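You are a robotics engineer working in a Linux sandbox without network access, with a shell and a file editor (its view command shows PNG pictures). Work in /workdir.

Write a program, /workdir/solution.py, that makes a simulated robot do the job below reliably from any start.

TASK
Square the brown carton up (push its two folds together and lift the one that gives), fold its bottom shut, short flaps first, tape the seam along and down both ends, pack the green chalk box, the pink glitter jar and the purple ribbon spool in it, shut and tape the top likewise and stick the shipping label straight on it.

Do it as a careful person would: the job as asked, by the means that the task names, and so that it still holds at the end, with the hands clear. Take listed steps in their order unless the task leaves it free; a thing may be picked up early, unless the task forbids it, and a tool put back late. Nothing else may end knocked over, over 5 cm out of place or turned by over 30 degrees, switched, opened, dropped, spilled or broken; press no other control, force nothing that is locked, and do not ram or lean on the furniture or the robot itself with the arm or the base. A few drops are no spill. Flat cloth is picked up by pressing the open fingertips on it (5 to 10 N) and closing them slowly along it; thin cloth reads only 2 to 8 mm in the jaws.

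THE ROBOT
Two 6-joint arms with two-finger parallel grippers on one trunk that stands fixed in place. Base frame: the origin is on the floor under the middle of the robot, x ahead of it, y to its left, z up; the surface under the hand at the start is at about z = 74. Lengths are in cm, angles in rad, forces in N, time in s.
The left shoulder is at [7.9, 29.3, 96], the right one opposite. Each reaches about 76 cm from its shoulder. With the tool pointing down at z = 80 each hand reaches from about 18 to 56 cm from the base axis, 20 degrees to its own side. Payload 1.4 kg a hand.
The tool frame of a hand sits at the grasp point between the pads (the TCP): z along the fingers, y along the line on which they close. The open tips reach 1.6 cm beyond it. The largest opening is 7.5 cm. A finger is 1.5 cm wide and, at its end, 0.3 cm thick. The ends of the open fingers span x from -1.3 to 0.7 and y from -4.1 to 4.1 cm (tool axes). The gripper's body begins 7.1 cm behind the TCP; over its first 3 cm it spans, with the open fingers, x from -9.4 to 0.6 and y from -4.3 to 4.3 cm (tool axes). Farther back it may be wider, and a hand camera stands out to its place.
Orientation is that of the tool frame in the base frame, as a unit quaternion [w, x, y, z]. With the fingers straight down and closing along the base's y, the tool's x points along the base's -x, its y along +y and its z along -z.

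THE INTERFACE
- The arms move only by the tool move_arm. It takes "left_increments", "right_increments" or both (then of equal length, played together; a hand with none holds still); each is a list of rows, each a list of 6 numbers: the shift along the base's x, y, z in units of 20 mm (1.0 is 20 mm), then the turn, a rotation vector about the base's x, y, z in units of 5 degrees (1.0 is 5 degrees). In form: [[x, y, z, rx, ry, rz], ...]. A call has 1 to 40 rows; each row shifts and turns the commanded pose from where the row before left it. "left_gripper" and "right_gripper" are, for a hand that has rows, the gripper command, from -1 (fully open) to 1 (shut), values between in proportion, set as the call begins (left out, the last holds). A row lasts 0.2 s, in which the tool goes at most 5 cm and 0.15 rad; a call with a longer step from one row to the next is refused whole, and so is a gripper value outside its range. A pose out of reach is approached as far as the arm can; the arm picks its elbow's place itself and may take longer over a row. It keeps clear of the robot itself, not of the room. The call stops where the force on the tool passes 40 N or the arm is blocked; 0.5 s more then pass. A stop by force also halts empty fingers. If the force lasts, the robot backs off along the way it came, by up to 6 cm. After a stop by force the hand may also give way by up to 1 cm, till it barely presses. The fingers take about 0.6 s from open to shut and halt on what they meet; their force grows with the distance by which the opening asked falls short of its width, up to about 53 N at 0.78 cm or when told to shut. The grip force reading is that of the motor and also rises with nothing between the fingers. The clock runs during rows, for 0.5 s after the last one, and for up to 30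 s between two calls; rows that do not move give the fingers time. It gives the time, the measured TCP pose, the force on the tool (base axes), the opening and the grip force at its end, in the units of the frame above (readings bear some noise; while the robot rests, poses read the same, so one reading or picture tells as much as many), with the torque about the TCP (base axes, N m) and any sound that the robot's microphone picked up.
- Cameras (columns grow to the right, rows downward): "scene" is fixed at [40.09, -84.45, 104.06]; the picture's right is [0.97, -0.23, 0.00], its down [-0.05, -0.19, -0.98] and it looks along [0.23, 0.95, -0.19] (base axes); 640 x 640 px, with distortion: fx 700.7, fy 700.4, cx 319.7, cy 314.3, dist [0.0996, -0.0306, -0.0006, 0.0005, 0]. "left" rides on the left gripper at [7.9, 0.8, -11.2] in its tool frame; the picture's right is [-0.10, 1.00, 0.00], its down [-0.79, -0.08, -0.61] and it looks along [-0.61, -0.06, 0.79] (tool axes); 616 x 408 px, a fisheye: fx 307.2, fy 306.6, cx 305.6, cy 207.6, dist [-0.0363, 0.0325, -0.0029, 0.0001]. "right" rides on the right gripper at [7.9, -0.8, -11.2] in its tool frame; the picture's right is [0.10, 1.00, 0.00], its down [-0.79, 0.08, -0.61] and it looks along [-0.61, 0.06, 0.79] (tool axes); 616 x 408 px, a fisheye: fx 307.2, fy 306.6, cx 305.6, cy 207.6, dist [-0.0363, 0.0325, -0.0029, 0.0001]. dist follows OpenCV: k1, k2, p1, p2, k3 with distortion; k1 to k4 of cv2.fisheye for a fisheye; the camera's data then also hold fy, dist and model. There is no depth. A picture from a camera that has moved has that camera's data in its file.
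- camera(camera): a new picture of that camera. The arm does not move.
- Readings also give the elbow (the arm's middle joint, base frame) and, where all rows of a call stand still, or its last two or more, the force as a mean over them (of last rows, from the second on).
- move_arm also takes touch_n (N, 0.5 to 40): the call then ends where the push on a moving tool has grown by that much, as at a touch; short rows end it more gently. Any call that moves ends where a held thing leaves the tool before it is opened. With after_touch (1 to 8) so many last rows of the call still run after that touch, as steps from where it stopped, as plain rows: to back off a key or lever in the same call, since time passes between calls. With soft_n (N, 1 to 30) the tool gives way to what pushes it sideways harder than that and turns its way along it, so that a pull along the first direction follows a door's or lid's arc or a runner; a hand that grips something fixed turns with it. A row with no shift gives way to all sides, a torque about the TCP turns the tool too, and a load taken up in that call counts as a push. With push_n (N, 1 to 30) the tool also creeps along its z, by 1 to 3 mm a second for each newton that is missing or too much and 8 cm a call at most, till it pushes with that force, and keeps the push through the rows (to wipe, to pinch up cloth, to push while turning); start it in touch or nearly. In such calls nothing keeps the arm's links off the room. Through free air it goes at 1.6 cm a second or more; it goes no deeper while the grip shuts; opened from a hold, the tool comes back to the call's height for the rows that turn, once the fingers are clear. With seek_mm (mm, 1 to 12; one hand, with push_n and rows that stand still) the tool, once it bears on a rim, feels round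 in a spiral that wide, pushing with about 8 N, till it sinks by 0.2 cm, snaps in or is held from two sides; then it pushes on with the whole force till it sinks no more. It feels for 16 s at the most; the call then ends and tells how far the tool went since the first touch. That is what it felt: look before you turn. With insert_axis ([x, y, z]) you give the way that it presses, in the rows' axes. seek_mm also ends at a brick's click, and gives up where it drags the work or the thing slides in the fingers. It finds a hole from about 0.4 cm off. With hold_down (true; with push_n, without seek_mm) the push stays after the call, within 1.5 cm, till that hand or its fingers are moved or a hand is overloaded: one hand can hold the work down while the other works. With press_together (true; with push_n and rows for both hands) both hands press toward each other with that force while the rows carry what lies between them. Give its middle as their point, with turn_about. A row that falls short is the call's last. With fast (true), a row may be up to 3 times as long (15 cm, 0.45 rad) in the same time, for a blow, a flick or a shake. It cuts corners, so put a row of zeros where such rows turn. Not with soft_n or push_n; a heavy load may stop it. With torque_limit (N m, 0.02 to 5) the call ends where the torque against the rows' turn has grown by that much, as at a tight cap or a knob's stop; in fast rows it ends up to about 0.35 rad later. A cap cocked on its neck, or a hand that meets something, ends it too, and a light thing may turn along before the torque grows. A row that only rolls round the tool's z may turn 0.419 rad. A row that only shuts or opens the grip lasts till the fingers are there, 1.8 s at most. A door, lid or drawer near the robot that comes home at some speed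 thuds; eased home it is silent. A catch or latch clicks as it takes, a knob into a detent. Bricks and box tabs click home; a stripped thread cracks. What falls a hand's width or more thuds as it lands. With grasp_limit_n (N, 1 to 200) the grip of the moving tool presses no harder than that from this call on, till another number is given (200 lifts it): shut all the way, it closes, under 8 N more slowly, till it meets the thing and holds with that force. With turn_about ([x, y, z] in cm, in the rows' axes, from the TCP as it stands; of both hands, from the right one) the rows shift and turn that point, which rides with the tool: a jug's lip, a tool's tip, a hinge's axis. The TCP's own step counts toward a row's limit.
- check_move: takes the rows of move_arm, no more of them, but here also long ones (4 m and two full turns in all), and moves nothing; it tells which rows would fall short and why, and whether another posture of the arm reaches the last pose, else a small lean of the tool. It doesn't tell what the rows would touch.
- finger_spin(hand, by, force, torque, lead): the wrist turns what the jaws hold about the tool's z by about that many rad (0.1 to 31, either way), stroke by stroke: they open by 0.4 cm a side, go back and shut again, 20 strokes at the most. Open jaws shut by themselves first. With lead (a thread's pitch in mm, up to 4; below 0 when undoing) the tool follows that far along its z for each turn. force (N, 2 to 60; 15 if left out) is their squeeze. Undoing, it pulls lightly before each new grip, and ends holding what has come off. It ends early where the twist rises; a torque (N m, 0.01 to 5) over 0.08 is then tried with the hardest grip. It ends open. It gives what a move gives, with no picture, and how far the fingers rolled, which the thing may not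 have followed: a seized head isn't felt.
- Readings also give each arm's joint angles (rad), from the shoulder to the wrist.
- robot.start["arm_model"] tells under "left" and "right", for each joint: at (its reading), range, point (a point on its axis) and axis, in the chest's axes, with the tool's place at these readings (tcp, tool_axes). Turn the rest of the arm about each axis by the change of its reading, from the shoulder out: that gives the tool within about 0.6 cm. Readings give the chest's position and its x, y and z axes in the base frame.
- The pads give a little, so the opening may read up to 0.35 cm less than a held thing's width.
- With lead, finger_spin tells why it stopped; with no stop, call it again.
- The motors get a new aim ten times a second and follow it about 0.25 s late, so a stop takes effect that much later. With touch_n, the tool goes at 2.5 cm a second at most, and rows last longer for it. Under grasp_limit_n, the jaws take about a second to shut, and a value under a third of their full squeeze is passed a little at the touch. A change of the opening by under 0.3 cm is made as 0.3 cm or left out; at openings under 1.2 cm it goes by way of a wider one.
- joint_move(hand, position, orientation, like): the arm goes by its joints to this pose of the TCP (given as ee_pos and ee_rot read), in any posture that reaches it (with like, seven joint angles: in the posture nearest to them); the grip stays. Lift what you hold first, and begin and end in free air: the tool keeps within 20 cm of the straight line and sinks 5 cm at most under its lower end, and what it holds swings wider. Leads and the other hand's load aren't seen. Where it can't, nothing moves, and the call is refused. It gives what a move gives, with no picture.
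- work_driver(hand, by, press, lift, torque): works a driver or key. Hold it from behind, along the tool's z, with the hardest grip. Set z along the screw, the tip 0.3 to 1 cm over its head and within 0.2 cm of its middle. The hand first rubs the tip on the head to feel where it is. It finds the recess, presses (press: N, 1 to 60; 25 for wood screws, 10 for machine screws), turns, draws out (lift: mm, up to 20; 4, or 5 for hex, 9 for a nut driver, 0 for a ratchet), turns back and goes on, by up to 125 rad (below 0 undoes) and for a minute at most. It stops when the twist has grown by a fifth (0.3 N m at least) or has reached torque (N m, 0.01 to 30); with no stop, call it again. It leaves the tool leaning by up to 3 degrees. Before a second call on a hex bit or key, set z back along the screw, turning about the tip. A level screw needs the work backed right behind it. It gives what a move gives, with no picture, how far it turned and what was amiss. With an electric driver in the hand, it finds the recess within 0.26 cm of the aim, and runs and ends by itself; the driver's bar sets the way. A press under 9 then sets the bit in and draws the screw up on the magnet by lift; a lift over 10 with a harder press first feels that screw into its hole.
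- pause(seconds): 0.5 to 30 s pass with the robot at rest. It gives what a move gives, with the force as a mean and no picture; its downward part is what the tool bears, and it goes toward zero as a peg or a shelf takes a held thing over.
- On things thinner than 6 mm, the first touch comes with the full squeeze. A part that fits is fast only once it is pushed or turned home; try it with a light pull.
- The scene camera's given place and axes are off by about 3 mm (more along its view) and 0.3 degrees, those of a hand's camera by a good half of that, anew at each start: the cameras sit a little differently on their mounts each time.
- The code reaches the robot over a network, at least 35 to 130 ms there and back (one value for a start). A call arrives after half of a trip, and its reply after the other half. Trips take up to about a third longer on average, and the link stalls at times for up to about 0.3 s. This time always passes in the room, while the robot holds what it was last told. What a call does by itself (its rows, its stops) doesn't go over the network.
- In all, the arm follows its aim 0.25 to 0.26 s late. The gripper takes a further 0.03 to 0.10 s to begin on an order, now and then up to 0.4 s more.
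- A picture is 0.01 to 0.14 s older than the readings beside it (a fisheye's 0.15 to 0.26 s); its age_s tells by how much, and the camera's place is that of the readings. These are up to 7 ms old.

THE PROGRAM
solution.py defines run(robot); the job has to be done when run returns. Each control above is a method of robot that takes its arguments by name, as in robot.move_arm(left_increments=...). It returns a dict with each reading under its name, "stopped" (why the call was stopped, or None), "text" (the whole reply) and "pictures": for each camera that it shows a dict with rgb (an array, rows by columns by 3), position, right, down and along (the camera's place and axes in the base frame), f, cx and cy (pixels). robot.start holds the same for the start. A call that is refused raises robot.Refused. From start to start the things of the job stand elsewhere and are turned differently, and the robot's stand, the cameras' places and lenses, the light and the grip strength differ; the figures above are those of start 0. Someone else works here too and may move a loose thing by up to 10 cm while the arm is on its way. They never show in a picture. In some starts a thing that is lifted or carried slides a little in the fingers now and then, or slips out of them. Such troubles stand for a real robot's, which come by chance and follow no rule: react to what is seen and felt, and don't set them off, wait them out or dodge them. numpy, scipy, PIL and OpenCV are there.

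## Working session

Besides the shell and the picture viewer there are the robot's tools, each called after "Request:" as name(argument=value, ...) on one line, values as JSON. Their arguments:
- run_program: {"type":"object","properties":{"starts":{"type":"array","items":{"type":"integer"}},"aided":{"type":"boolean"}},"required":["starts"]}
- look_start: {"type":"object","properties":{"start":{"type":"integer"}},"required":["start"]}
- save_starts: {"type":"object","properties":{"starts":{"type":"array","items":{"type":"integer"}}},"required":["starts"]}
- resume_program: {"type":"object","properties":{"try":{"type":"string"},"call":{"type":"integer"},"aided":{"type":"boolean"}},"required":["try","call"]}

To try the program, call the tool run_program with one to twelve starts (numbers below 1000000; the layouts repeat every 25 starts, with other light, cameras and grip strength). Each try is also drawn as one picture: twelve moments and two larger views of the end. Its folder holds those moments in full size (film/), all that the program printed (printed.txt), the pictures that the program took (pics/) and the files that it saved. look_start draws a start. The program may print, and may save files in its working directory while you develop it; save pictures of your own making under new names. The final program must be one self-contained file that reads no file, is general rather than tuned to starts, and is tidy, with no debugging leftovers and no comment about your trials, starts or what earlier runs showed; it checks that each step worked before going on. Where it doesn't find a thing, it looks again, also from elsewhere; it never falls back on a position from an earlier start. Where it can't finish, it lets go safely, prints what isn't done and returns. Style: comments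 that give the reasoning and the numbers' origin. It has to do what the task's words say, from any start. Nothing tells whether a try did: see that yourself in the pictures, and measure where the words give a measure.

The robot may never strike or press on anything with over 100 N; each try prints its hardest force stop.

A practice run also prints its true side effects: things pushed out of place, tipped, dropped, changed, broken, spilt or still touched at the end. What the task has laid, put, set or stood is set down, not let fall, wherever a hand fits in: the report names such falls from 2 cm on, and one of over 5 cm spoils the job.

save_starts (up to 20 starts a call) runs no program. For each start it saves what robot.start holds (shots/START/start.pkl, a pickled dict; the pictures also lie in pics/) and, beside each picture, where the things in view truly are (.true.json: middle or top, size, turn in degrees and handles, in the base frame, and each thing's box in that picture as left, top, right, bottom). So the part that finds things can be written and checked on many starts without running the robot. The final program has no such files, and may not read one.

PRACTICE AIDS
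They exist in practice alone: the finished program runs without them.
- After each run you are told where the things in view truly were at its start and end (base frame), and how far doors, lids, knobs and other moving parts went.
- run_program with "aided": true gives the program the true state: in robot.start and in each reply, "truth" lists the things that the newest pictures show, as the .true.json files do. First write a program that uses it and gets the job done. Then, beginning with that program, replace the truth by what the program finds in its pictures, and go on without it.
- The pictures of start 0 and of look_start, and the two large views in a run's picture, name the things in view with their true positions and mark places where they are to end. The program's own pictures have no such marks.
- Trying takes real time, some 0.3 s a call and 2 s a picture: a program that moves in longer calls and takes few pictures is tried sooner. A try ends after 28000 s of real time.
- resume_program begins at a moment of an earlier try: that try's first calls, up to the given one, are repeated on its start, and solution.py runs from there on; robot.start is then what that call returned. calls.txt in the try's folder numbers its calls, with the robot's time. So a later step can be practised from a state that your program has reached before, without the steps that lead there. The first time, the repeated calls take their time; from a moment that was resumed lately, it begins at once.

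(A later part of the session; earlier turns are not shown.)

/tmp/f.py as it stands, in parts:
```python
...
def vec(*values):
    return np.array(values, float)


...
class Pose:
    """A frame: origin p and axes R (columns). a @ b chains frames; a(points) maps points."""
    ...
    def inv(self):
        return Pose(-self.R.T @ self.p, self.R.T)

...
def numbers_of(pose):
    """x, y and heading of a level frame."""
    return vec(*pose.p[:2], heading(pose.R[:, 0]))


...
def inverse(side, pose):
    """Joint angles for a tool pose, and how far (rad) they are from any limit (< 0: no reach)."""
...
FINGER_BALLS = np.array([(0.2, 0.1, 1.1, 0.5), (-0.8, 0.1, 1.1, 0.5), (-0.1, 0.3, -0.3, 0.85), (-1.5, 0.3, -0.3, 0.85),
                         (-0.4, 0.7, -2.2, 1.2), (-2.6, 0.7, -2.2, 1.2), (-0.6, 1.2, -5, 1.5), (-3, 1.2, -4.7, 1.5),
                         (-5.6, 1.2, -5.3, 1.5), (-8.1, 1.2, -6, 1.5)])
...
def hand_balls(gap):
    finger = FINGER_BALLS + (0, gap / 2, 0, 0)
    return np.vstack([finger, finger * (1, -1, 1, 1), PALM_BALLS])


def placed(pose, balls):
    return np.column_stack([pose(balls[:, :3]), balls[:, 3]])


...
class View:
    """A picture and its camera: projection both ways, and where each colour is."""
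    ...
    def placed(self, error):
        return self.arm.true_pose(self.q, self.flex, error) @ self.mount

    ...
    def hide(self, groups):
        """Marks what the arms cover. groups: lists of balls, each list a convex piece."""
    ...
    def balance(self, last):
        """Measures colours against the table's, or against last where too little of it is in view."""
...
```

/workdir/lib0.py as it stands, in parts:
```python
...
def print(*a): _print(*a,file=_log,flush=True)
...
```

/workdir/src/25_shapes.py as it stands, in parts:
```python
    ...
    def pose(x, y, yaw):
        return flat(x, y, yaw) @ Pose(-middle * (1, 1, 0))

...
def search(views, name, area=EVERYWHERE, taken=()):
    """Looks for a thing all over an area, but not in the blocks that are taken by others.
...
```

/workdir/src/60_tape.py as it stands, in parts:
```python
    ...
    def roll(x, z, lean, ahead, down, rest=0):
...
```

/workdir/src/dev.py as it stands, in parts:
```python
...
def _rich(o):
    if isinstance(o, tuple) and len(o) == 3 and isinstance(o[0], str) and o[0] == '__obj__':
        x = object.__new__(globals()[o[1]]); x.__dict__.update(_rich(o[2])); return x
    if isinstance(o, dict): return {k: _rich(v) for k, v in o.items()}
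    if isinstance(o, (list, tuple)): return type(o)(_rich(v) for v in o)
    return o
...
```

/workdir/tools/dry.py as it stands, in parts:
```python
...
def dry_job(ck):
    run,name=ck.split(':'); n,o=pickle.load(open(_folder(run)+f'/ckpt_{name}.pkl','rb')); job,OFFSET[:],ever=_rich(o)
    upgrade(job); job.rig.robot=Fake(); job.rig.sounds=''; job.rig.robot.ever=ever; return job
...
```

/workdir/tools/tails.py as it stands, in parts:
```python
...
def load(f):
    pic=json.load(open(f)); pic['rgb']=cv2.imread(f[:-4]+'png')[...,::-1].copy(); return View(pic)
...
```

View /workdir/view/a.png

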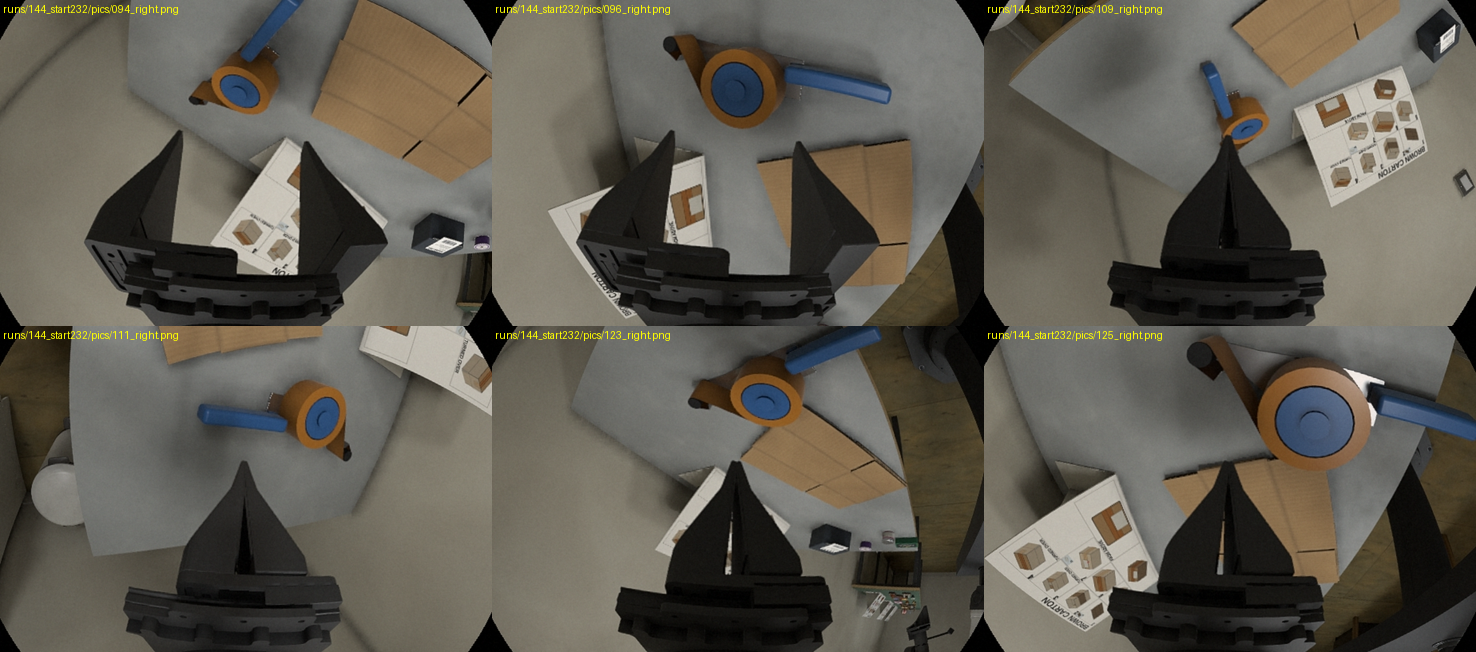

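```bash
cd /workdir; cat src/28_look.py
```

```text
# ---------------------------------------------------------------- looking for things

PARK = {side: Pose((27, 52 * g, 99), rot(Y, -20) @ DOWN) for side, g in SIDES.items()}
# Till the table has been seen, the arms stay 10 cm above it and short of its far side.
UNKNOWN = {"unseen": (Pose((60, 0, TABLE)), vec(40, 99, 8)), "far side": (Pose((83, 0, TABLE)), vec(20, 99, 28))}
GAZE = unit((-0.34, 0, 0.94))  # a line of sight (tool axes) that passes clear over the fingers


def vantages(rig, side, target, distances, tilts, through=()):
    """Joint angles, line of sight and tool pose of the ways in which a hand's camera can look at
    target from those distances and angles to the vertical, unhindered but by the blocks in through."""
    blocks = [block for name, block in rig.room.items() if name not in through]
    clear, found = clearances(rig, side), []
    for distance, tilt, bearing in product(distances, tilts, range(0, 360, 30)):
        ray = rot(Z, bearing) @ vec(sind(tilt), 0, -cosd(tilt))
        sight = np.array([(*target - back * ray, 1.0) for back in np.arange(3, distance, 1.5)])
        if all(to_block(sight, *block) > 0 for block in blocks):
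            for roll in range(0, 360, 30):
                pose = tip_at(target - distance * ray, rot(ray, roll) @ axes(ray, x=X) @ axes(GAZE, x=X).T, CAMERA)
                q, margin = inverse(side, pose)
                if margin > 0.17 and clear(q).min() > 2:
                    found.append((q, ray, pose))
    return found


def look_from(rig, side, pose):
    travel(rig, side, pose, rest=2)
    rig.arms[side].outlook = rig.aim(side)
    return rig.look(side)


def outlooks(rig, side, target, distances=(24, 32, 42), tilts=(10, 30, 50), through=()):
    """Pictures of target, one after the other, each from the handiest place not yet tried."""
    options = vantages(rig, side, target, distances, tilts, through)
    while options:
        _, ray, pose = min(options, key=lambda option: np.abs(option[0] - rig.arms[side].read).sum())
        options = [option for option in options if option[1] @ ray < cosd(25)]
        with suppress(NoWay):
            yield look_from(rig, side, pose)


def block_at(name, pose):
    return pose @ BLOCKS[name][0], BLOCKS[name][1]


def plain(name, pose):
    """Round things have no heading."""
    return pose if name in SHAPES else Pose(pose.p)


def parts_of(name):
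    return (name, "label") if name == "feeder" else (name,)


def put(rig, name, pose):
    rig.things[name] = pose = plain(name, pose)
    rig.room.update({part: block_at(part, pose) for part in parts_of(name)})


def recognise(rig, views, name, area=EVERYWHERE):
    """Notes a thing's place if the views show it. A true fit agrees in 60 to 80 % of the pixels
    or of the rim (print and glare take the rest), a chance one in under 35 %. A doubtful find
    from afar is looked at from near by."""
    taken = [block for other, block in rig.room.items() if other not in (name, *UNKNOWN)]
    pose, quality = search(views, name, area, taken)
    note("  sees", name, pose and numbers_of(pose), quality, len(views))  # DEV
    if quality <= 0.4:
        doubtful = area is EVERYWHERE and quality > 0.25
        return doubtful and look_near(rig, name, "left" if pose.p[1] > -15 else "right", pose)
    if name in ("flat carton", "chalk box") and name in rig.things and pose.R[:, 0] @ rig.things[name].R[:, 0] < 0:
        pose = pose @ Pose(R=rot(Z, 180))  # their outlines look the same from both ends
    put(rig, name, pose)
    return True


def look_near(rig, name, side, pose):
    middle, views = pose(CLUES[name][1] if name in CLUES else 2 * Z), []
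    for view in islice(outlooks(rig, side, middle, through=(*parts_of(name), *UNKNOWN)), 4):
        views.append(view)
        if len(views) > 1 and recognise(rig, views, name, (middle[:2] - 16, middle[:2] + 16)):
            return True
    return False


def find(rig, name, side):
    """Looks for a thing round its last place, then all over the table."""
    if name not in rig.things or not look_near(rig, name, side, rig.things[name]):
        views = []
        for side, g in SIDES.items():
            park(rig, OTHER[side])
            for x, y in product((40, 60), (5, 30, 55)):
                views += islice(outlooks(rig, side, vec(x, g * y - 15, TABLE + 3), through=UNKNOWN), 1)
        if not recognise(rig, views, name):
            raise Trouble(f"the {name} is not to be found")
    return rig.things[name]


def park(rig, side):
    if not alike(rig.aim(side), PARK[side], 3, 10):
        travel(rig, side, PARK[side])


def spotted(rig, side, name):
    """A thing's exact place, if the hand's camera shows it about where it is on record."""
    before, view = rig.things[name], rig.look(side)
    if name in SHAPES:
        now, quality = refine([view], name, [before])
    else:
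        now, quality = search([view], name, (before.p[:2] - 5, before.p[:2] + 5))
    note("  hover", rig.robot.n, name, now and numbers_of(before.inv() @ now), quality); showerr(rig, name, now)  # DEV
    if quality < 0.35 or not alike(now, before, 1.5, 8):
        return None
    # The flatter the line of sight, the less it tells of a small thing's distance.
    ray = unit(before.p - view.pose.p) * (1, 1, 0) * (name in ITEMS)
    return now + (before.p - now.p) @ ray * ray


def close_in(rig, side, name, choose, gap, hover=6.0):
    """Takes the open fingers down round a thing, in the grip (in its frame) that choose(its pose)
    gives, and returns that grip. Someone may move it meanwhile, so the hand looks from above and once
    more when it is down; it does without that only if a search has just found the thing unmoved."""
    def tool(up):
        return eased(rig, side, rig.things[name] @ grip + up * Z)

    unmoved = False
    for _ in range(6):
        grip = choose(rig.things[name])
        travel(rig, side, tool(hover), gap=gap, rest=2)
        now = spotted(rig, side, name)
        if now or unmoved:
            put(rig, name, now or rig.things[name])
            rig.go(side, tool(2.5))
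            rig.settle(side)
            rig.go(side, tool(0), speed=0.6, rest=2)
            if rig.lag(side)[2] < 0.7 and (spotted(rig, side, name) or unmoved):
                return grip
            rise(rig, side, hover, speed=1.2)
        before = rig.things[name]
        unmoved = alike(find(rig, name, side), before, 1.5, 6)
    raise Trouble(f"the {name} does not stay in its place")
```

```bash
cd /workdir; cat src/22_fit.py; cat src/25_shapes.py
```

```text
# ---------------------------------------------------------------- fitting models to pictures
# A model is a list of convex parts, (corner points, colour), the nearer ones last.

class Patch:
    """The part of a picture round a thing, redrawn as a pinhole camera aimed at it would see it,
    so that straight edges are straight."""

    def __init__(self, view, centre, radius):
        ray = centre - view.pose.p
        half = np.tan(np.arcsin(min(radius / np.linalg.norm(ray), 0.75)))
        self.view, self.pose = view, Pose(view.pose.p, axes(ray, x=view.pose.R[:, 0]))
        self.size = int(np.clip(2 * half * view.focal[0], 150, 330))
        self.focal = self.size / 2 / half
        u, v = np.meshgrid(*[(np.arange(self.size) - self.size / 2) / self.focal] * 2)
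        source = view.project(self.pose(np.column_stack([u.ravel(), v.ravel(), np.ones(u.size)])))
        self.source, self.tints = source.reshape(self.size, self.size, 2).astype(np.float32), {}

    def tint(self, name):
        if name not in self.tints:
            self.tints[name] = cv2.remap(self.view.tint(name), self.source, None, cv2.INTER_LINEAR)
        return self.tints[name]

    def masks(self, parts):
        """For each colour, the pixels in which the model shows it."""
        colours = list({colour for _, colour in parts})
        canvas = np.zeros((self.size, self.size), np.uint8)
        for points, colour in parts:
            local = (points - self.pose.p) @ self.pose.R
            pixels = local[:, :2] / np.maximum(local[:, 2:], 2) * self.focal + self.size / 2
            cv2.fillConvexPoly(canvas, cv2.convexHull((16 * pixels).astype(np.int32)),
                               colours.index(colour) + 1, shift=4)
        return {colour: (canvas == k + 1).view(np.uint8) for k, colour in enumerate(colours) if colour}

    def evidence(self, parts):
        return sum(cv2.mean(self.tint(colour), mask)[0] * cv2.countNonZero(mask)
                   for colour, mask in self.masks(parts).items())


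def agreement(patches, parts):
    """Of all pixels that have a colour in the model or in the pictures, the share that has it in both."""
    both = either = 0
    for patch in patches:
        masks = patch.masks(parts)
        near = cv2.dilate(sum(masks.values()), np.ones((patch.size // 10,) * 2, np.uint8)) > 0
        for colour, mask in masks.items():
            tint = patch.tint(colour)
            both += ((tint > 0) & (mask > 0)).sum()
            either += ((tint > 0) & near | (tint < 0) & (mask > 0)).sum()
    return both / (either + 100)


def fit(patches, model, guesses, steps):
    """The numbers for which model(*numbers) best covers its colours, and how well it then agrees.
    The six best guesses are improved a little, the best of these to the end."""
    def cost(u):
        return -sum(patch.evidence(model(*u * steps)) for patch in patches)

    def improve(start, scale, tries):
        found = minimize(cost, start, method="Nelder-Mead",
                         options={"initial_simplex": start + scale * np.vstack([0 * start, np.eye(len(start))]),
                                  "maxfev": tries * len(start), "xatol": 0.01, "fatol": np.inf})
        return found.fun, found.x

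    best = min((improve(start, 1, 15) for start in sorted(np.divide(guesses, steps), key=cost)[:6]),
               key=lambda found: found[0])[1]
    for scale in (-1, 0.3):
        best = improve(best, scale, 40)[1]
    return best * steps, agreement(patches, model(*best * steps))


def patches_of(views, centre, radius, count=4):
    """Patches from the nearest views that show centre and much of what is round it."""
    spots = centre + np.vstack([circle(0.2 * radius, 0, 8), circle(0.5 * radius, 0, 8)])
    shown = {view: view.sample(1.0 - view.hidden, spots).mean() for view in views}
    views = sorted((view for view in views if shown[view] > 0.4),
                   key=lambda view: np.linalg.norm(view.pose.p - centre) / shown[view] ** 2)
    return [Patch(view, centre, radius) for view in views[:count]]


def colour_map(views, colour, grid):
    """The mean evidence of a colour on a grid of points, over the views that see each."""
    seen = np.array([view.sample(view.tint(colour), grid.reshape(-1, 3)) for view in views])
    return (seen.sum(0) / (np.abs(seen).sum(0) + 0.3)).reshape(grid.shape[:2])


def peaks(grid, score, apart, least):
    """The grid points, best first, that have the highest score within apart steps."""
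    found = np.argwhere((score == maximum_filter(score, int(apart))) & (score > least))
    return [(grid[i, j], score[i, j]) for i, j in sorted(found, key=lambda peak: -score[tuple(peak)])]


def blots(views, colour, z, size, area):
    """The three likeliest places where a blot of a colour and about that size lies on a level."""
    step = min(1.0, size / 12)
    grid = table_grid(*area, step, z)
    score = gaussian_filter(np.maximum(colour_map(views, colour, grid), 0), size / 3 / step, mode="constant")
    return [place for place, _ in peaks(grid, score, size / step, max(0.02, 0.3 * score.max()))[:3]]


def rims(views, radius, z, area):
    """The places where a level circle of that radius follows edges in the views, light on dark
    or dark on light, each with the share of the circle that does."""
    step = 0.12  # a pixel at the usual distance
    knots, reach = table_grid(*area, 8 * step, z), int(radius / step) + 3

    def fine(values):
        """Only every eighth point is projected, to save time."""
        return cv2.resize(values.reshape(*knots.shape[:2], -1).astype(np.float32), None, fx=8, fy=8)

    def round_ring(values, weights=1):
        return cv2.filter2D(values, -1, (ring * weights).astype(np.float32), borderType=cv2.BORDER_CONSTANT)

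    offsets = step * (np.arange(-reach, reach + 1)[:, None] + 1j * np.arange(-reach, reach + 1))
    ring = np.exp(-((np.abs(offsets) - radius) / step) ** 2)
    ring /= ring.sum()
    # Doubled angles make the sense of an edge immaterial.
    doubled, total, cover = 2 * np.angle(offsets), 0, 0
    for view in views:
        source = fine(view.project(knots.reshape(-1, 3)))
        light, seen = (cv2.remap(channel, source, None, cv2.INTER_LINEAR)
                       for channel in (view.light, 1 - view.hidden.astype(np.float32)))
        a, b = np.gradient(cv2.GaussianBlur(np.log(light + 0.05), (7, 7), 0.8))
        # A step of 3 % in brightness, about the grain's height, counts half.
        weight = (cv2.erode(seen, np.ones((5, 5))) > 0.99) / (a * a + b * b + 0.012 ** 2)
        score = round_ring((a * a - b * b) * weight, np.cos(doubled)) + round_ring(2 * a * b * weight, np.sin(doubled))
        # Pictures taken from different postures agree to about 0.3 cm.
        total = total + 0.2 * score + 0.8 * cv2.dilate(score, np.ones((3, 3) if len(views) < 3 else (7, 7))).clip(0)
        cover = cover + seen
    return peaks(fine(knots).astype(float), gaussian_filter(total / (0.3 + round_ring(cover)), 1.5),
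                 radius / step, 0.2)[:8]


# ---------------------------------------------------------------- the things on the table
# Each has its origin on the table; the sizes (cm) are measured in calibrated pictures.

def cuboid(low, high):
    return np.array([(x, y, z) for x in (low[0], high[0]) for y in (low[1], high[1]) for z in (low[2], high[2])], float)


def drum(radius, low, high):
    return np.vstack([circle(radius, low), circle(radius, high)])


ITEMS = {"chalk box": vec(8.8, 5.2, 2.4), "glitter jar": vec(4.6, 4.6, 3.6), "ribbon spool": vec(5.2, 5.2, 2.8)}
LABEL = cuboid((-5, -3.1, 7.5), (5, 3.1, 7.5))
SHAPES = {
    "flat carton": [(cuboid((-16.7, -12, 0.5), (16.7, 12, 1.1)), "card")],
    "gun": [(drum(5.5, 0.5, 5.3) + (-10.5, 6.2, 0), "orange"), (circle(3.75, 5.3) + (-10.5, 6.2, 0), "blue"),
            (cuboid((-29.8, 2.3, 1.3), (-17, 4.4, 4.5)), "blue")],
    "chalk box": [(cuboid((-4.4, -2.6, 0), (4.4, 2.6, 2.4)), "green"),
                  (cuboid((-3.9, -2.1, 2.4), (3.9, 2.1, 2.4)), None)],
    # The feeder's origin is under the label's middle, with x away from the robot.
    "feeder": [(cuboid((-1.4, -6, 0), (9.2, 6, 7.3)), "slate"), (LABEL, "white")],
    "leaflet": [(np.array([(x, y, z) for x, z in ((0, 0), (13.4, 26.5)) for y in (-21, 21)]), "white")],
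}
# To search for each: a colour of it, that colour's middle in its frame and width, and headings to try.
CLUES = {"flat carton": ("card", (0, 0, 1), 24, (0, 45, 90, 135)),
         "gun": ("orange", (-10.5, 6.2, 4.5), 10, range(0, 360, 5)),
         "chalk box": ("green", (0, 0, 1.8), 7, (0, 45, 90, 135)),
         "feeder": ("slate", (4, 0, 5), 12, (-40, 0, 40)),
         "leaflet": ("white", (3, 0, 6), 24, (-15, 0, 15))}
# The block that each takes up, in its own frame.
BLOCKS = {"flat carton": (Pose((0, 0, 0.65)), vec(17, 12.1, 0.65)),
          "gun": (Pose((-14.2, 5.1, 2.9)), vec(15.7, 6.6, 2.9)),
          "feeder": (Pose((3.9, 0, 3.8)), vec(5.4, 6, 3.8)), "label": (Pose(7.4 * Z), vec(5, 3.1, 0.3)),
          "leaflet": (Pose((13.8, 0, 9.6), rot(Y, 26.8)), vec(8, 21, 15)),
          **{name: (Pose(size[2] / 2 * Z), size / 2) for name, size in ITEMS.items()}}
TABLE_HALF = vec(35, 60)
EVERYWHERE = vec(20, -90), vec(95, 45)


def posed(pose, parts):
    return [(pose(points), colour) for points, colour in parts]


def refine(views, name, guesses):
    """The pose, near the guesses, in which a thing's shape fits the views best, and how well."""
    points = np.vstack([points for points, _ in SHAPES[name]])
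    middle = (points.min(0) + points.max(0)) / 2
    centres = np.array([guess(middle) for guess in guesses])
    radius = 1.1 * np.linalg.norm(points - middle, axis=1).max() + 2 + np.ptp(centres, axis=0).max() / 2
    patches = patches_of(views, centres.mean(0), radius, 8 if name == "leaflet" else 4)  # no one view shows all of that
    if not patches:
        return guesses[0], 0.0

    def pose(x, y, yaw):
        return flat(x, y, yaw) @ Pose(-middle * (1, 1, 0))

    numbers, quality = fit(patches, lambda *numbers: posed(pose(*numbers), SHAPES[name]),
                           [numbers_of(guess @ Pose(middle)) for guess in guesses],
                           vec(radius / 8, radius / 8, 10))
    return pose(*numbers), quality


def search_round(views, name, area, taken):
    """The jar is nearly as grey as the table, so both round things are found by the rim of their
    top. The spool's has a purple ring (log B/G over 0.1), the jar's no colour at all; a ring
    printed on the leaflet is lighter and yellower than that."""
    radius = ITEMS[name][0] / 2
    for place, share in rims(views, radius, TABLE + ITEMS[name][2], area):
        top = place + np.vstack([circle(part * radius, 0) for part in (0.2, 0.5, 0.72, 0.8, 0.88)])
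        looks = [[view.sample(channel, top) for channel in (view.light, *view.chroma.transpose(2, 0, 1))]
                 for view in views if view.sample(1.0 - view.hidden, top).mean() > 0.6]
        if looks and all(to_block(vec(*place, radius - 0.5)[None], *block) > 0 for block in taken):
            light, purple, colourful = np.median(
                [(np.median(light), np.percentile(blue, 85), np.percentile(np.abs([red, blue]), 85))
                 for light, red, blue in looks], 0)
            grey = purple < 0.05 and colourful < 0.12 and (light < 1.1 or purple > -0.035)
            if purple > 0.06 if name == "ribbon spool" else grey:
                return flat(*place[:2], 0), share
    return None, 0.0


def search(views, name, area=EVERYWHERE, taken=()):
    """Looks for a thing all over an area, but not in the blocks that are taken by others.
    Returns its pose and how well it fits there."""
    if name not in SHAPES:
        return search_round(views, name, area, taken)
    colour, middle, size, headings = CLUES[name]
    found = [refine(views, name, [flat(*place[:2], yaw) @ Pose(vec(-1, -1, 0) * middle) for yaw in headings])
             for place in blots(views, colour, TABLE + middle[2], size, area)]
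    return max(found, key=lambda found: found[1], default=(None, 0.0))


def search_table(views, carton):
    """The frame in the middle of the table top: where a rectangle of its size covers most grey.
    Walls and floor may be grey, too, so it also has to lie under the carton."""
    grid, found = table_grid(vec(0, -130), vec(130, 90), 1.0), []
    for yaw in range(-6, 7):
        turned = grid @ rot(Z, yaw).T
        cover = uniform_filter(colour_map(views, "table", turned), (2 * TABLE_HALF).astype(int) - 1, mode="constant")
        cover[(np.abs(turned - carton.p)[..., :2] > TABLE_HALF - 5).any(axis=2)] = -1
        found.append((cover.max(), *turned[np.unravel_index(cover.argmax(), cover.shape)][:2], yaw))
    return flat(*max(found)[1:])
```

```bash
cd /workdir; cat tools/dev.py | head -120; cat tools/dry.py | head -80; cat src/20_view.py
```

```text
import os,sys,glob,pickle,json
sys.path.insert(0,'/workdir/tools')
_c=os.getcwd(); os.chdir('/tmp')
for _f in sorted(glob.glob('/workdir/src/[0-9]*.py'))+['/workdir/src/dev.py']: exec(compile(open(_f).read(),_f,'exec'))
os.chdir(_c); _log=sys.stdout
import camlib as cl
from mont import mont
def ortho(v, frame, xr, yr, z=0, s=30, step=2):
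    xs = np.arange(xr[0], xr[1], 1 / s); ys = np.arange(yr[1], yr[0], -1 / s); gx, gy = np.meshgrid(xs, ys)
    px = v.project(frame(np.column_stack([gx.ravel(), gy.ravel(), np.full(gx.size, z)]))).astype(np.float32).reshape(*gx.shape, 2)
    im = cv2.remap(np.ascontiguousarray(v.rgb), px[..., 0], px[..., 1], cv2.INTER_CUBIC)
    if step:
        for x in range(int(np.ceil(xr[0] / step)) * step, int(xr[1]) + 1, step):
            c = int((x - xr[0]) * s); cv2.putText(im, str(x), (c + 2, 12), 0, 0.4, (255, 255, 0))
            for y in range(int(np.ceil(yr[0] / step)) * step, int(yr[1]) + 1, step):
                r = int((yr[1] - y) * s); cv2.circle(im, (c, r), 1, (0, 255, 0), -1); cv2.putText(im, str(y), (2, r), 0, 0.4, (255, 255, 0))
    return im
def save(im, name='a'): cv2.imwrite(f'/workdir/view/{name}.png', np.ascontiguousarray(im[..., ::-1]))
def gamma(im, g=0.6): return (255 * (im / 255.0) ** g).astype(np.uint8)
def overlay(patch, parts, size=300):
    k=size/patch.size; im=cv2.resize(cv2.remap(np.ascontiguousarray(patch.view.rgb),patch.source,None,cv2.INTER_CUBIC),(size,size),interpolation=cv2.INTER_CUBIC); im=gamma(im,0.8)
    hid=cv2.resize(cv2.remap(patch.view.hidden,patch.source,None,cv2.INTER_NEAREST),(size,size)); im[hid>0,2]=np.minimum(255,im[hid>0,2].astype(int)+60)
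    for pts,c in parts:
        l=(pts-patch.pose.p)@patch.pose.R; px=(l[:,:2]/np.maximum(l[:,2:],2)*patch.focal+patch.size/2+0.5)*k-0.5
        cv2.polylines(im,[cv2.convexHull((16*px).astype(np.int32))],True,(0,255,255) if c else (255,255,0),1,cv2.LINE_AA,4)
    return im
def grid(ims,cols):
    ims=list(ims)+[ims[0]*0]*(-len(ims)%cols); return np.vstack([np.hstack(ims[i:i+cols]) for i in range(0,len(ims),cols)])
def tint_im(patch,c,size=300):
    t=cv2.resize(patch.tint(c),(size,size)); return np.dstack([(127+127*t).astype(np.uint8)]*3)
class StartRobot:
    def __init__(s,k): s.start=pickle.load(open(f'/workdir/shots/{k}/start.pkl','rb'))
    def camera(s,camera): return s.start
exec(open('/workdir/tools/dev.py').read())
class Fake:
    n=0; truth={}; ever={}
    def pause(s,**k): return {}
def _dry_send(self,told,gaps=None,**o):
    for s in told:
        a=self.arms[s]; a.read=a.joints(a.aim)[0]
        if gaps and gaps.get(s) is not None: self.reply[s+'_finger_gap']=max(gaps[s],GRIPGAP.get(s,0))
    self.robot.n+=1; ROWS[0]+=len(told[s])
GRIPGAP={}; ROWS=[0]
Rig.send=_dry_send
def _dry_play(self,paths,gaps=None,*a,**o):
    out=''
    for s,P in paths.items():
        m=min(self.arms[s].joints(p)[1] for p in P); d=clearances(self,s,(gaps or {}).get(s))
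        D=np.min([d(inverse(s,p)[0]) for p in P[::2]+P[-1:]],0); names=['ahead','arm']+list({**FIXED,**self.room})
        bad=[f'{n}={v:.1f}' for n,v in zip(names,D) if v<DRY_MIN[0] and n not in DRY_IGNORE]
        if m<DRY_MIN[1] or bad: out+=f' {s[0]} m={m:.2f} '+' '.join(bad)
        F=np.asarray((o.get('pushes') or (a and a[0]) or {}).get(s,self.arms[s].push),float); q=inverse(s,P[-1])[0]; e=(self.arms[s].load(q,F)/STIFFNESS)[:4]
        if np.abs(e).max()>0.105: out+=f' {s[0]} e={np.round(e,2).tolist()}'
    if out:
        import inspect; f=[x for x in inspect.stack()[1:7] if x.function not in('go','shift','grip','travel','_dry_play','rise')][0]
        print(f'  dry#{self.robot.n} {f.function}:{f.lineno}',out)
    return _play(self,paths,gaps,*a,**o)
DRY_MIN=[0.5,0.03]; DRY_IGNORE={'table'}
Rig.play=_dry_play
def _folder(run): return sorted(glob.glob(f'/workdir/runs/{run}*'),key=len)[0]
def dry_job(ck):
    run,name=ck.split(':'); n,o=pickle.load(open(_folder(run)+f'/ckpt_{name}.pkl','rb')); job,OFFSET[:],ever=_rich(o)
    upgrade(job); job.rig.robot=Fake(); job.rig.sounds=''; job.rig.robot.ever=ever; return job
def old_rig(ck):
    run,name=ck.split(':'); n,o=pickle.load(open(_folder(run)+f'/ckpt_{name}.pkl','rb')); rig,S=_rich(o)
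    rig.robot=Fake(); rig.things={}; rig.scene_error=Pose()
    for a in rig.arms.values(): a.holds=None
    return rig
def st(*a,**k): pass
note0=note
def note(*a):
    if not (a and (isinstance(a[0],dict) or str(a[0]).startswith("#"))): note0(*a)
true_box=lambda rig: Pose()
showerr=showpivots=showbox=checkpoint=dump_views=showgun=showitem=showlabel=showflat=angles_=compare=st
def surveyed(k,run='066'):
    rig=old_rig(f'{run}_start{k}:raw'); V,M=load_views(f'/workdir/runs/{run}_start{k}/survey.pkl',rig.arms); f=f'/tmp/cal2_{run}_{k}.pkl'
    if os.path.exists(f):
        errs,poses,c,rig.scene_error=_rich(pickle.load(open(f,'rb')))
        for a,e in zip(rig.arms.values(),errs): a.error=e
        for v,p in zip(V,poses): v.pose=p
        put(rig,'flat carton',c)
    else:
        assert calibrated(rig,M['carton'],V); pickle.dump(_plain(([a.error for a in rig.arms.values()],[v.pose for v in V],rig.things['flat carton'],rig.scene_error)),open(f,'wb'))
    return rig,V,M['truth']
TRUE={**NAMES,'gun':'blue tape gun','feeder':'shipping label'}
def true_pose(T,n):
    if n=='flat carton': return true_flat(T)
    t=T.get(TRUE.get(n))
    if t is None: return None
    p=flat(*t['centre'][:2],t['yaw']+90*(n=='feeder'))
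    return p@Pose((14.15,-5.05,0)) if n=='gun' else p
def topdown(rig,swept=None,marks=(),S=5,zmax=90):
    im=np.full((80*S,150*S,3),255,np.uint8); px=lambda p:(int((60-p[1])*S),int((90-p[0])*S))
    if swept is not None:
        for b in sorted(swept,key=lambda b:-(b[2]-b[3])):
            h=b[2]-b[3]-TABLE
            if h<zmax-TABLE: c=int(np.clip(120+h*9,120,245)); cv2.circle(im,px(b),max(1,int(b[3]*S)),(255,c,c),-1)
    for n,(p,h) in {**rig.room,'table':(rig.things['table'],vec(*TABLE_HALF,0))}.items():
        cv2.polylines(im,[cv2.convexHull(np.array([px(q) for q in p(cuboid(-h,h))],np.int32))],True,(0,0,0),1); cv2.putText(im,n[:5],px(p.p),0,0.4,(0,0,160))
    for p,c in marks: cv2.circle(im,px(p),2,c,-1)
    for g in (1,-1): cv2.circle(im,px((6,30*g)),7*S,(0,0,0))
    for x in range(20,90,10): cv2.putText(im,str(x),px((x,60)),0,0.35,(0,120,0))
    for y in range(-80,60,10): cv2.putText(im,str(y),px((11,y)),0,0.35,(0,120,0))
    return im
def truth_of(k):
    import json; T={}
    for f in glob.glob(f'/workdir/shots/{k}/pics/*.true.json'):
        d=json.load(open(f)); T.update({t['name'].replace('brown carton ',''):t for t in (d if isinstance(d,list) else next(v for v in d.values() if isinstance(v,list)))})
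    return T
Rig.catch_up=lambda s,side: None


# ---------------------------------------------------------------- pictures

# Colours as (log R/G, log B/G) against the grey table, which takes out the light and the
# camera's cast, and the angle (degrees) by which a pixel's hue may differ. Read off pictures.
TINTS = {"card": (0.21, -0.31, 12), "orange": (0.42, -0.8, 12), "blue": (-0.47, 0.42, 20),
         "green": (-0.6, -0.27, 20), "slate": (-0.08, 0.12, 35)}


class View:
    """A picture and its camera: projection both ways, and where each colour is."""

    def __init__(self, picture, arm=None, reading=None):
        self.rgb = np.asarray(picture["rgb"])[..., :3]
        self.focal = vec(picture["f"], picture.get("fy", picture["f"]))
        self.centre = vec(picture["cx"], picture["cy"])
        self.dist = np.array(picture.get("dist", np.zeros(5)), float)
        self.fisheye = picture.get("model") == "fisheye"
        self.pose = Pose(picture["position"], np.column_stack([picture[k] for k in ("right", "down", "along")]))
        self.arm = arm
        if arm is not None:
            self.mount = reading.inv() @ self.pose
            self.q, self.flex = arm.read, arm.flex(arm.read, arm.push)
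            self.pose = self.placed(arm.error)
        self.hidden = np.zeros(self.rgb.shape[:2], np.uint8)
        self.tints = {}

    def placed(self, error):
        return self.arm.true_pose(self.q, self.flex, error) @ self.mount

    def project(self, points, pose=None):
        pose = pose or self.pose
        local, k = (np.atleast_2d(points) - pose.p) @ pose.R, self.dist
        if self.fisheye:
            r = np.hypot(local[:, 0], local[:, 1]) + 1e-9
            t = np.minimum(np.arctan2(r, local[:, 2]), 1.6)
            xy = local[:, :2] * (t * np.polyval([k[3], k[2], k[1], k[0], 1], t * t) / r)[:, None]
        else:
            xy = np.clip(local[:, :2] / np.maximum(local[:, 2:], 1e-3), -1.2, 1.2)
            a, b = xy.T
            r2 = a * a + b * b
            xy = xy * np.polyval([k[4], k[1], k[0], 1], r2)[:, None] + np.column_stack(
                [2 * k[2] * a * b + k[3] * (r2 + 2 * a * a), k[2] * (r2 + 2 * b * b) + 2 * k[3] * a * b])
        return xy * self.focal + self.centre

    def sample(self, channel, points):
        """A channel's values where points appear; nil outside the picture."""
        return map_coordinates(channel, self.project(points).T[::-1], order=1)

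    def hide(self, groups):
        """Marks what the arms cover. groups: lists of balls, each list a convex piece."""
        for balls in groups:
            rays = balls[:, :3] - self.pose.p
            far = np.linalg.norm(rays, axis=1)
            seen = (rays @ self.pose.R[:, 2] > 0.3 * far) & (far > balls[:, 3] + 1)
            if seen.any():
                radii = self.focal[0] * np.tan(np.arcsin(balls[seen, 3] / far[seen]).clip(0, 0.8))
                rims = self.project(balls[seen, :3])[:, None] + radii[:, None, None] * circle(1, 0, 12)[:, :2]
                cv2.fillConvexPoly(self.hidden, cv2.convexHull(rims.reshape(-1, 2).astype(np.int32)), 1)

    def balance(self, last):
        """Measures colours against the table's, or against last where too little of it is in view."""
        rgb = gaussian_filter(self.rgb.astype(np.float32), (0.7, 0.7, 0)) + 3
        spots = table_grid(vec(35, -60), vec(65, 25), 1.0).reshape(-1, 3)
        seen = np.column_stack([self.sample(rgb[..., k] * (1 - self.hidden), spots) for k in range(3)])
        # Only spots that are bright and nearly grey count; how nearly, depends on whether the cast is known.
        cast, spread = (1, 1.35) if last is None else (last / last[1], 1.12)
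        seen = seen[(seen.min(1) > 60) & (seen.max(1) < spread * (seen / cast).min(1))]
        self.grey = last
        if len(seen) > 300 or last is None:
            seen = seen if len(seen) else np.full((1, 3), 140.0)
            self.grey = np.median(seen[seen[:, 1] > 0.7 * np.percentile(seen[:, 1], 80)], 0)  # shadows left out
        rgb /= self.grey
        self.light, self.chroma = rgb[..., 1], np.log(rgb[..., ::2] / rgb[..., 1:2])

    def tint(self, name):
        """For each pixel: 1 where it has that colour, -1 where it has another, 0 where one cannot tell."""
        if name not in self.tints:
            strength = np.linalg.norm(self.chroma, axis=2)
            if name == "white":  # 1.5 times as bright as the table and more; the closing fills in print
                score = 6 * (cv2.morphologyEx(self.light, cv2.MORPH_CLOSE, np.ones((5, 5))) - 1.25 - strength)
            elif name == "table":
                score = np.minimum(25 * (0.09 - strength), 6 * np.minimum(self.light - 0.45, 1.3 - self.light))
            else:
                *colour, spread = TINTS[name]
                basis = np.array([colour, (-colour[1], colour[0])])
                along, across = (self.chroma @ basis.T / np.dot(colour, colour)).transpose(2, 0, 1)
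                off = np.degrees(np.abs(np.arctan2(across, along)))
                score = np.minimum(4 * along - (3 if name == "orange" else 2), 3 * (1 - off / spread))
                if name == "slate":
                    score = np.minimum(score, 8 * (0.7 - self.light))
            black = (self.light < 0.5) & (strength < 0.09) | (self.light < 0.1)  # grippers, print, the lens's rim
            self.tints[name] = np.where(black | (self.hidden > 0), 0, np.clip(score, -1, 1)).astype(np.float32)
        return self.tints[name]

    def edges(self, channel, points, outward, along, reach, least):
        """For points on a model's edges: the pixel within reach px where channel drops most
        on the way out, the edge's normal in the picture, and whether the drop is over least."""
        pixels = self.project(points)
        tangent = self.project(points + 0.1 * along) - pixels
        normal = tangent[:, ::-1] * (1, -1) / (np.linalg.norm(tangent, axis=1)[:, None] + 1e-9)
        normal *= np.sign(((self.project(points + 0.1 * outward) - pixels) * normal).sum(1))[:, None]
        t = np.arange(-reach - 2, reach + 2.01, 0.5)
        track = pixels[:, None] + normal[:, None] * t[None, :, None]
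        values = map_coordinates(channel, [track[..., 1], track[..., 0]], order=1, cval=np.nan)
        drop = np.nan_to_num(values[:, :-4] - values[:, 4:])
        i, rows = np.clip(drop.argmax(1), 1, drop.shape[1] - 2), np.arange(len(points))
        a, b, c = drop[rows, i - 1], drop[rows, i], drop[rows, i + 1]
        offset = t[i + 2] + 0.5 * np.clip((a - c) / (2 * (a - 2 * b + c) - 1e-9), -1, 1)
        return pixels + normal * offset[:, None], normal, b > least

    def brown(self):
        """Red less blue: high on card, about nil on the grey table and on the card's dark edges."""
        rgb = self.rgb.astype(np.float32)
        return gaussian_filter(rgb[..., 0] - rgb[..., 2], 0.7)


def sample_edges(segments, spacing=0.7):
    """(start, end, outward) segments as points with their outward and along directions."""
    points, outward, along = [], [], []
    for a, b, out in segments:
        a, b = np.asarray(a, float), np.asarray(b, float)
        for t in np.linspace(0, 1, int(np.linalg.norm(b - a) / spacing) + 2):
            points.append(a + t * (b - a))
            outward.append(out)
            along.append(unit(b - a))
    return np.array(points), np.array(outward, float), np.array(along)


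def table_grid(low, high, step, z=TABLE):
    """Points on a level, as an array by x and y."""
    x, y = np.meshgrid(np.arange(low[0], high[0], step), np.arange(low[1], high[1], step), indexing="ij")
    return np.stack([x, y, np.full_like(x, z)], axis=2)


def circle(radius, z, count=24):
    turn = np.linspace(0, 360, count, endpoint=False)
    return np.column_stack([radius * cosd(turn), radius * sind(turn), np.full(count, z)])
```

```bash
cd /workdir; cat src/dev.py | cut -c1-260 | grep -n "def " ; grep -n "def look" -A28 src/10_arm.py; cat tools/camlib.py | head -40; cat runs/144_start232/pics/094_right.json
```

```text
8:def note(*a): print(*[round(float(x), 2) if isinstance(x, (float, np.floating)) else x for x in a], file=_log, flush=True)
12:    def __init__(s, robot, n=0): s.r = robot; s.n = n; s.start = robot.start; s.Refused = robot.Refused; s.truth = {}; s.ever = {}; s.see(robot.start)
13:    def see(s, r):
16:    def __getattr__(s, k):
18:        def g(**kw):
24:def _send2(self, told, gaps=None, **o):
35:def _play2(self, paths, *a, **o):
41:def st(rig, tag='', *sides):
45:def flapstr(T):
49:def angles_(rig): note('     ', flapstr(rig.robot.truth))
50:def checkpoint(name, job):
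54:def _plain(o):
59:def _rich(o):
65:def upgrade(job):
71:def restore(robot):
75:def at_stop(robot,n):
81:def true_flat(T):
85:def showflat(rig, tag=''):
88:def dump_views(path, views, **more):
90:def load_views(path, arms=None):
98:def true_box(rig):
108:def showbox(rig,tag=''):
111:def polar_note(rig,lid,angles):
117:def showpivots(rig,pose):
122:def compare(rig,carton,quality,views):
128:def showitem(rig,name,side='left'):
131:def showerr(rig,name,now):
136:def showgun(rig,grip):
139:def showlabel(rig,L):
142:def trouble_note(e):
144:def step_note(job, what):
149:def steps(job, first, last): work(job, STEPS[first:last])
150:def run(robot):
282:    def look(self, name):
283-        """A picture, with a hand camera's place made good by the arm's calibration."""
284-        picture = self.robot.camera(camera=name)["pictures"][name]
285-        view = View(picture, self.arms.get(name), self.reading(name) if name in SIDES else None)
286-        if name not in SIDES:
287-            view.pose = view.pose @ self.scene_error
288-        for side, arm in self.arms.items():
289-            hand = placed(self.where(side), hand_balls(self.gap(side)))
290-            links, count = arm_balls(side, arm.read, np.zeros((0, 4))), len(FINGER_BALLS)
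291-            view.hide([hand[:count], hand[count:2 * count], hand[2 * count:2 * count + 9]])
292-            view.hide([np.array([(6, 30 * SIDES[side], z, 5.5) for z in (90, 98)])])  # its turret
293-            if arm.holds and arm.holds[0] != "label":
294-                view.hide([placed(self.where(side), arm.held)])
295-            if side != name:
296-                view.hide([hand[2 * count:], links[:4], links[3:10], links[9:]])
297-        view.balance(self.greys.get(name))
298-        self.greys[name] = view.grey
299-        return view
import json, numpy as np, cv2
from PIL import Image
def load(f):
    f=f.replace('.png','').replace('.json','')
    c=json.load(open(f+'.json')); c={k:(np.array(v,float) if isinstance(v,list) else v) for k,v in c.items()}
    c['rgb']=np.array(Image.open(f+'.png').convert('RGB')); return c
def project(c,P):
    P=np.atleast_2d(np.asarray(P,float)); X=(P-c['position'])@np.column_stack([c['right'],c['down'],c['along']]); k=c['dist']
    if c['model']=='fisheye':
        r=np.hypot(X[:,0],X[:,1])+1e-9; t=np.arctan2(r,X[:,2]); t2=t*t
        s=t*(1+t2*(k[0]+t2*(k[1]+t2*(k[2]+t2*k[3]))))/r; x,y=X[:,0]*s,X[:,1]*s
    else:
        a,b=X[:,0]/X[:,2],X[:,1]/X[:,2]; r2=a*a+b*b; s=1+r2*(k[0]+r2*(k[1]+r2*k[4]))
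        x=a*s+2*k[2]*a*b+k[3]*(r2+2*a*a); y=b*s+k[2]*(r2+2*b*b)+2*k[3]*a*b
    return np.column_stack([c['f']*x+c['cx'],c['fy']*y+c['cy']])
def rays(c,uv):
    uv=np.atleast_2d(np.asarray(uv,float)); K=np.array([[c['f'],0,c['cx']],[0,c['fy'],c['cy']],[0,0,1]])
    if c['model']=='fisheye':
        x=(uv[:,0]-c['cx'])/c['f']; y=(uv[:,1]-c['cy'])/c['fy']; r=np.hypot(x,y)+1e-9; t=r.copy(); k=c['dist']
        for _ in range(8): t2=t*t; t=r/(1+t2*(k[0]+t2*(k[1]+t2*(k[2]+t2*k[3]))))
        d=np.column_stack([x/r*np.sin(t),y/r*np.sin(t),np.cos(t)])
    else:
        n=cv2.undistortPoints(uv[:,None],K,c['dist'])[:,0]; d=np.column_stack([n,np.ones(len(n))]); d/=np.linalg.norm(d,axis=1)[:,None]
    return d@np.array([c['right'],c['down'],c['along']])
def onz(c,uv,z):
    d=rays(c,uv); return c['position']+d*((z-c['position'][2])/d[:,2])[:,None]
def plane_view(c,o,ex,ey,w,h,s=10):
    """picture of the plane through o; columns along ex, rows along ey; w,h cm; s px/cm; o is the centre"""
    u,v=np.meshgrid((np.arange(int(w*s))+.5)/s-w/2,(np.arange(int(h*s))+.5)/s-h/2)
    P=np.asarray(o,float)+u.reshape(-1,1)*np.asarray(ex,float)+v.reshape(-1,1)*np.asarray(ey,float)
    m=project(c,P).astype(np.float32).reshape(u.shape+(2,))
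    return cv2.remap(c['rgb'],m[...,0],m[...,1],cv2.INTER_CUBIC)
def grid(im,w,h,s,step=2):
    im=im.copy()
    for k in np.arange(-40,41,step):
        x=int((k+w/2)*s); y=int((k+h/2)*s); o=im.copy()
        cv2.line(o,(x,0),(x,im.shape[0]),(255,255,0),1); cv2.line(o,(0,y),(im.shape[1],y),(255,255,0),1)
        im=cv2.addWeighted(o,0.6 if k==0 else 0.22,im,0.4 if k==0 else 0.78,0)
        cv2.putText(im,str(k),(x+1,im.shape[0]-3),0,0.35,(0,255,255)); cv2.putText(im,str(k),(1,y-1),0,0.35,(0,255,255))
    return im
{"position": [37.37, -44.15, 106.65], "right": [-0.3788, 0.7962, -0.4718], "down": [0.1986, 0.5678, 0.7989], "along": [0.904, 0.2089, -0.3733], "f": 307.2, "cx": 305.6, "cy": 207.6, "fy": 306.6, "dist": [-0.0363, 0.0325, -0.0029, 0.0001], "model": "fisheye", "age_s": 0.159}
```

```bash
cd /workdir; cat > /tmp/t1.py <<'E'
exec(open('/workdir/tools/dry.py').read())
job=dry_job('144_start232:1'); rig=job.rig
print({k:np.round(numbers_of(v),1) for k,v in rig.things.items()})
s0=pickle.load(open('/workdir/shots/7/start.pkl','rb'))
def quat(q): return Rotation.from_quat(np.roll(q,-1)).as_matrix()
r0=Pose(s0['right_ee_pos'],quat(np.array(s0['right_ee_rot'])))
p0=s0['pictures']['right']; mount=r0.inv()@Pose(p0['position'],np.column_stack([p0[k] for k in ('right','down','along')]))
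def mk(f,gap):
    c=cl.load(f); P=Pose(c['position'],Rotation.from_matrix(np.column_stack([c[k] for k in ('right','down','along')])).as_matrix())
    reading=P@mount.inv(); arm=rig.arms['right']; arm.read=inverse('right',reading)[0]
    v=View(c,arm,reading); tool=v.pose@mount.inv()
    hand=placed(tool,hand_balls(gap)); n=len(FINGER_BALLS)
    v.hide([hand[:n],hand[n:2*n],hand[2*n:2*n+9]]); v.balance(rig.greys['right']); return v
if __name__=='__main__':
  for fs,gap in ((('094','096'),7.5),(('109','111'),0),(('123','125'),0)):
    V=[mk(f'/workdir/runs/144_start232/pics/{n}_right.png',gap) for n in fs]
    print([np.round(v.pose.p,1) for v in V])
    p,q=search(V,'gun',(vec(67,-43)-16,vec(67,-43)+16)); print(fs,numbers_of(p),q)
    for v in V:
        p,q=search([v],'gun',(vec(67,-43)-26,vec(67,-43)+26)); print('   single',p and numbers_of(p),q)
E
python3 /tmp/t1.py; grep -n "gun" runs/144_start232/log.txt | head -20; python3 - <<'E'
import pickle
exec(open('/workdir/tools/dry.py').read())
n,o=pickle.load(open('/workdir/runs/144_start232/ckpt_1.pkl','rb')); job,off,ever=_rich(o)
print(ever.get('blue tape gun'))
E
```

```text
{'flat carton': array([ 48.9, -19.1, 112.5]), 'table': array([ 66., -12.,   0.]), 'leaflet': array([78.6, -8.1, -1.7]), 'feeder': array([61. , 18.1, 36.2]), 'gun': array([ 78.2, -49.7,  -2.3]), 'chalk box': array([40.8, 15.7, 45.4]), 'ribbon spool': array([53.5, 34.6,  0. ]), 'glitter jar': array([40.8,  3.2,  0. ])}
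[array([ 35.8, -43.8, 105.8]), array([ 54.7, -51.1, 106.6])]
('094', '096') [  56.6  -37.8 -176. ] 0.5209951986032301
   single [ 77.4 -50.   -3.5] 0.737099324421446
   single [ 77.9 -50.   -3. ] 0.6528872446517613
[array([ 21.2, -45. , 105.1]), array([ 39.2, -36.3, 106. ])]
('109', '111') [ 63.5 -31.6 140. ] 0.503368364322285
   single [ 65.2 -31.3 131.8] 0.5163301662707839
   single [ 58.3 -35.  170.2] 0.5401478460361968
[array([ 26.3, -60.8, 105.4]), array([ 48.6, -54.6,  99.6])]
('123', '125') [ 56.9 -50.4   1.8] 0.6257620311267302
   single [ 57.1 -50.2   2.1] 0.7533324357075535
   single [  34.5   -0.  -155.7] 0.0
7:  sees gun [ 78.2 -49.7  -2.3] 0.7 21
34:  place to lay the gun [ 70.5 -47.8  36. ] 1.08
35:  place to lay the gun aside [ 77. -66.  12.] 1.12
37:  sees gun [ 57.2 -37.  179.6] 0.52 2
40:TROUBLE stopped in row 3 (right hand): the arm was blocked (hand on something outside); the commanded pose is now the measured one ['move_gun:take_gun(rig, lambda gun: carry_grip(rig', 'take_gun:fetch_gun(rig)', 'fetch_gun:slide(rig, grips, way, 4 * unit(way[-1].', 'slide:move(way[:1] * 3, pushes=dict.fromkeys(g', 'move:rig.play({side: [path[k * len(path) // c']
47:  place to lay the gun [ 50.2 -43.1  72. ] 1.08
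48:  place to lay the gun aside [ 53.  -62.9  24. ] 1.07
50:  sees gun [ 62.7 -32.  145.1] 0.5 2
54:TROUBLE stopped in row 29 (right hand): the force on the tool passed its limit at 40 N (the readings are from after the stop); the commanded pose is now the m ['move_gun:take_gun(rig, lambda gun: carry_grip(rig', 'take_gun:fetch_gun(rig)', 'fetch_gun:slide(rig, grips, way, 4 * unit(way[-1].', 'slide:move(way[1:], rest=2)', 'move:rig.play({side: [path[k * len(path) // c']
61:  place to lay the gun [ 51.3 -41.9  48. ] 1.07
62:  place to lay the gun aside [ 52.5 -59.8  36. ] 1.06
64:  sees gun [ 56.8 -50.5   1.6] 0.63 2
65:  hover 105 gun [0.3 0.5 0.5] 0.82
67:  hover 111 gun [0.3 0.1 0.1] 0.77
69:#112 gun r tip 35.7 -47.6 74.7 lag -0.1 -0.1 -0.2 (0 0 0) F (-1 0 3) g 2.18
70:    gun centre off -0.0 -0.4 0.2 yaw 3.0 tilt 0
71:    gun centre off -0.3 -0.5 0.2 yaw 36.0 tilt 0
74:  sees gun [ 52.7 -60.1  35.8] 0.72 2
158:  sees gun [ 52.9 -60.   35.9] 0.74 2
159:  hover 270 gun [ 0.2 -0.5 -0.9] 0.6
{'name': 'blue tape gun', 'centre': [66.0, -43.8, 76.9], 'size': [30.7, 12.5, 5.8], 'yaw': -2.0, 'tilt': 0, 'foot_top_z': [74.0, 79.8], 'handles': [[56.6, -45.2, 76.9]]}
```

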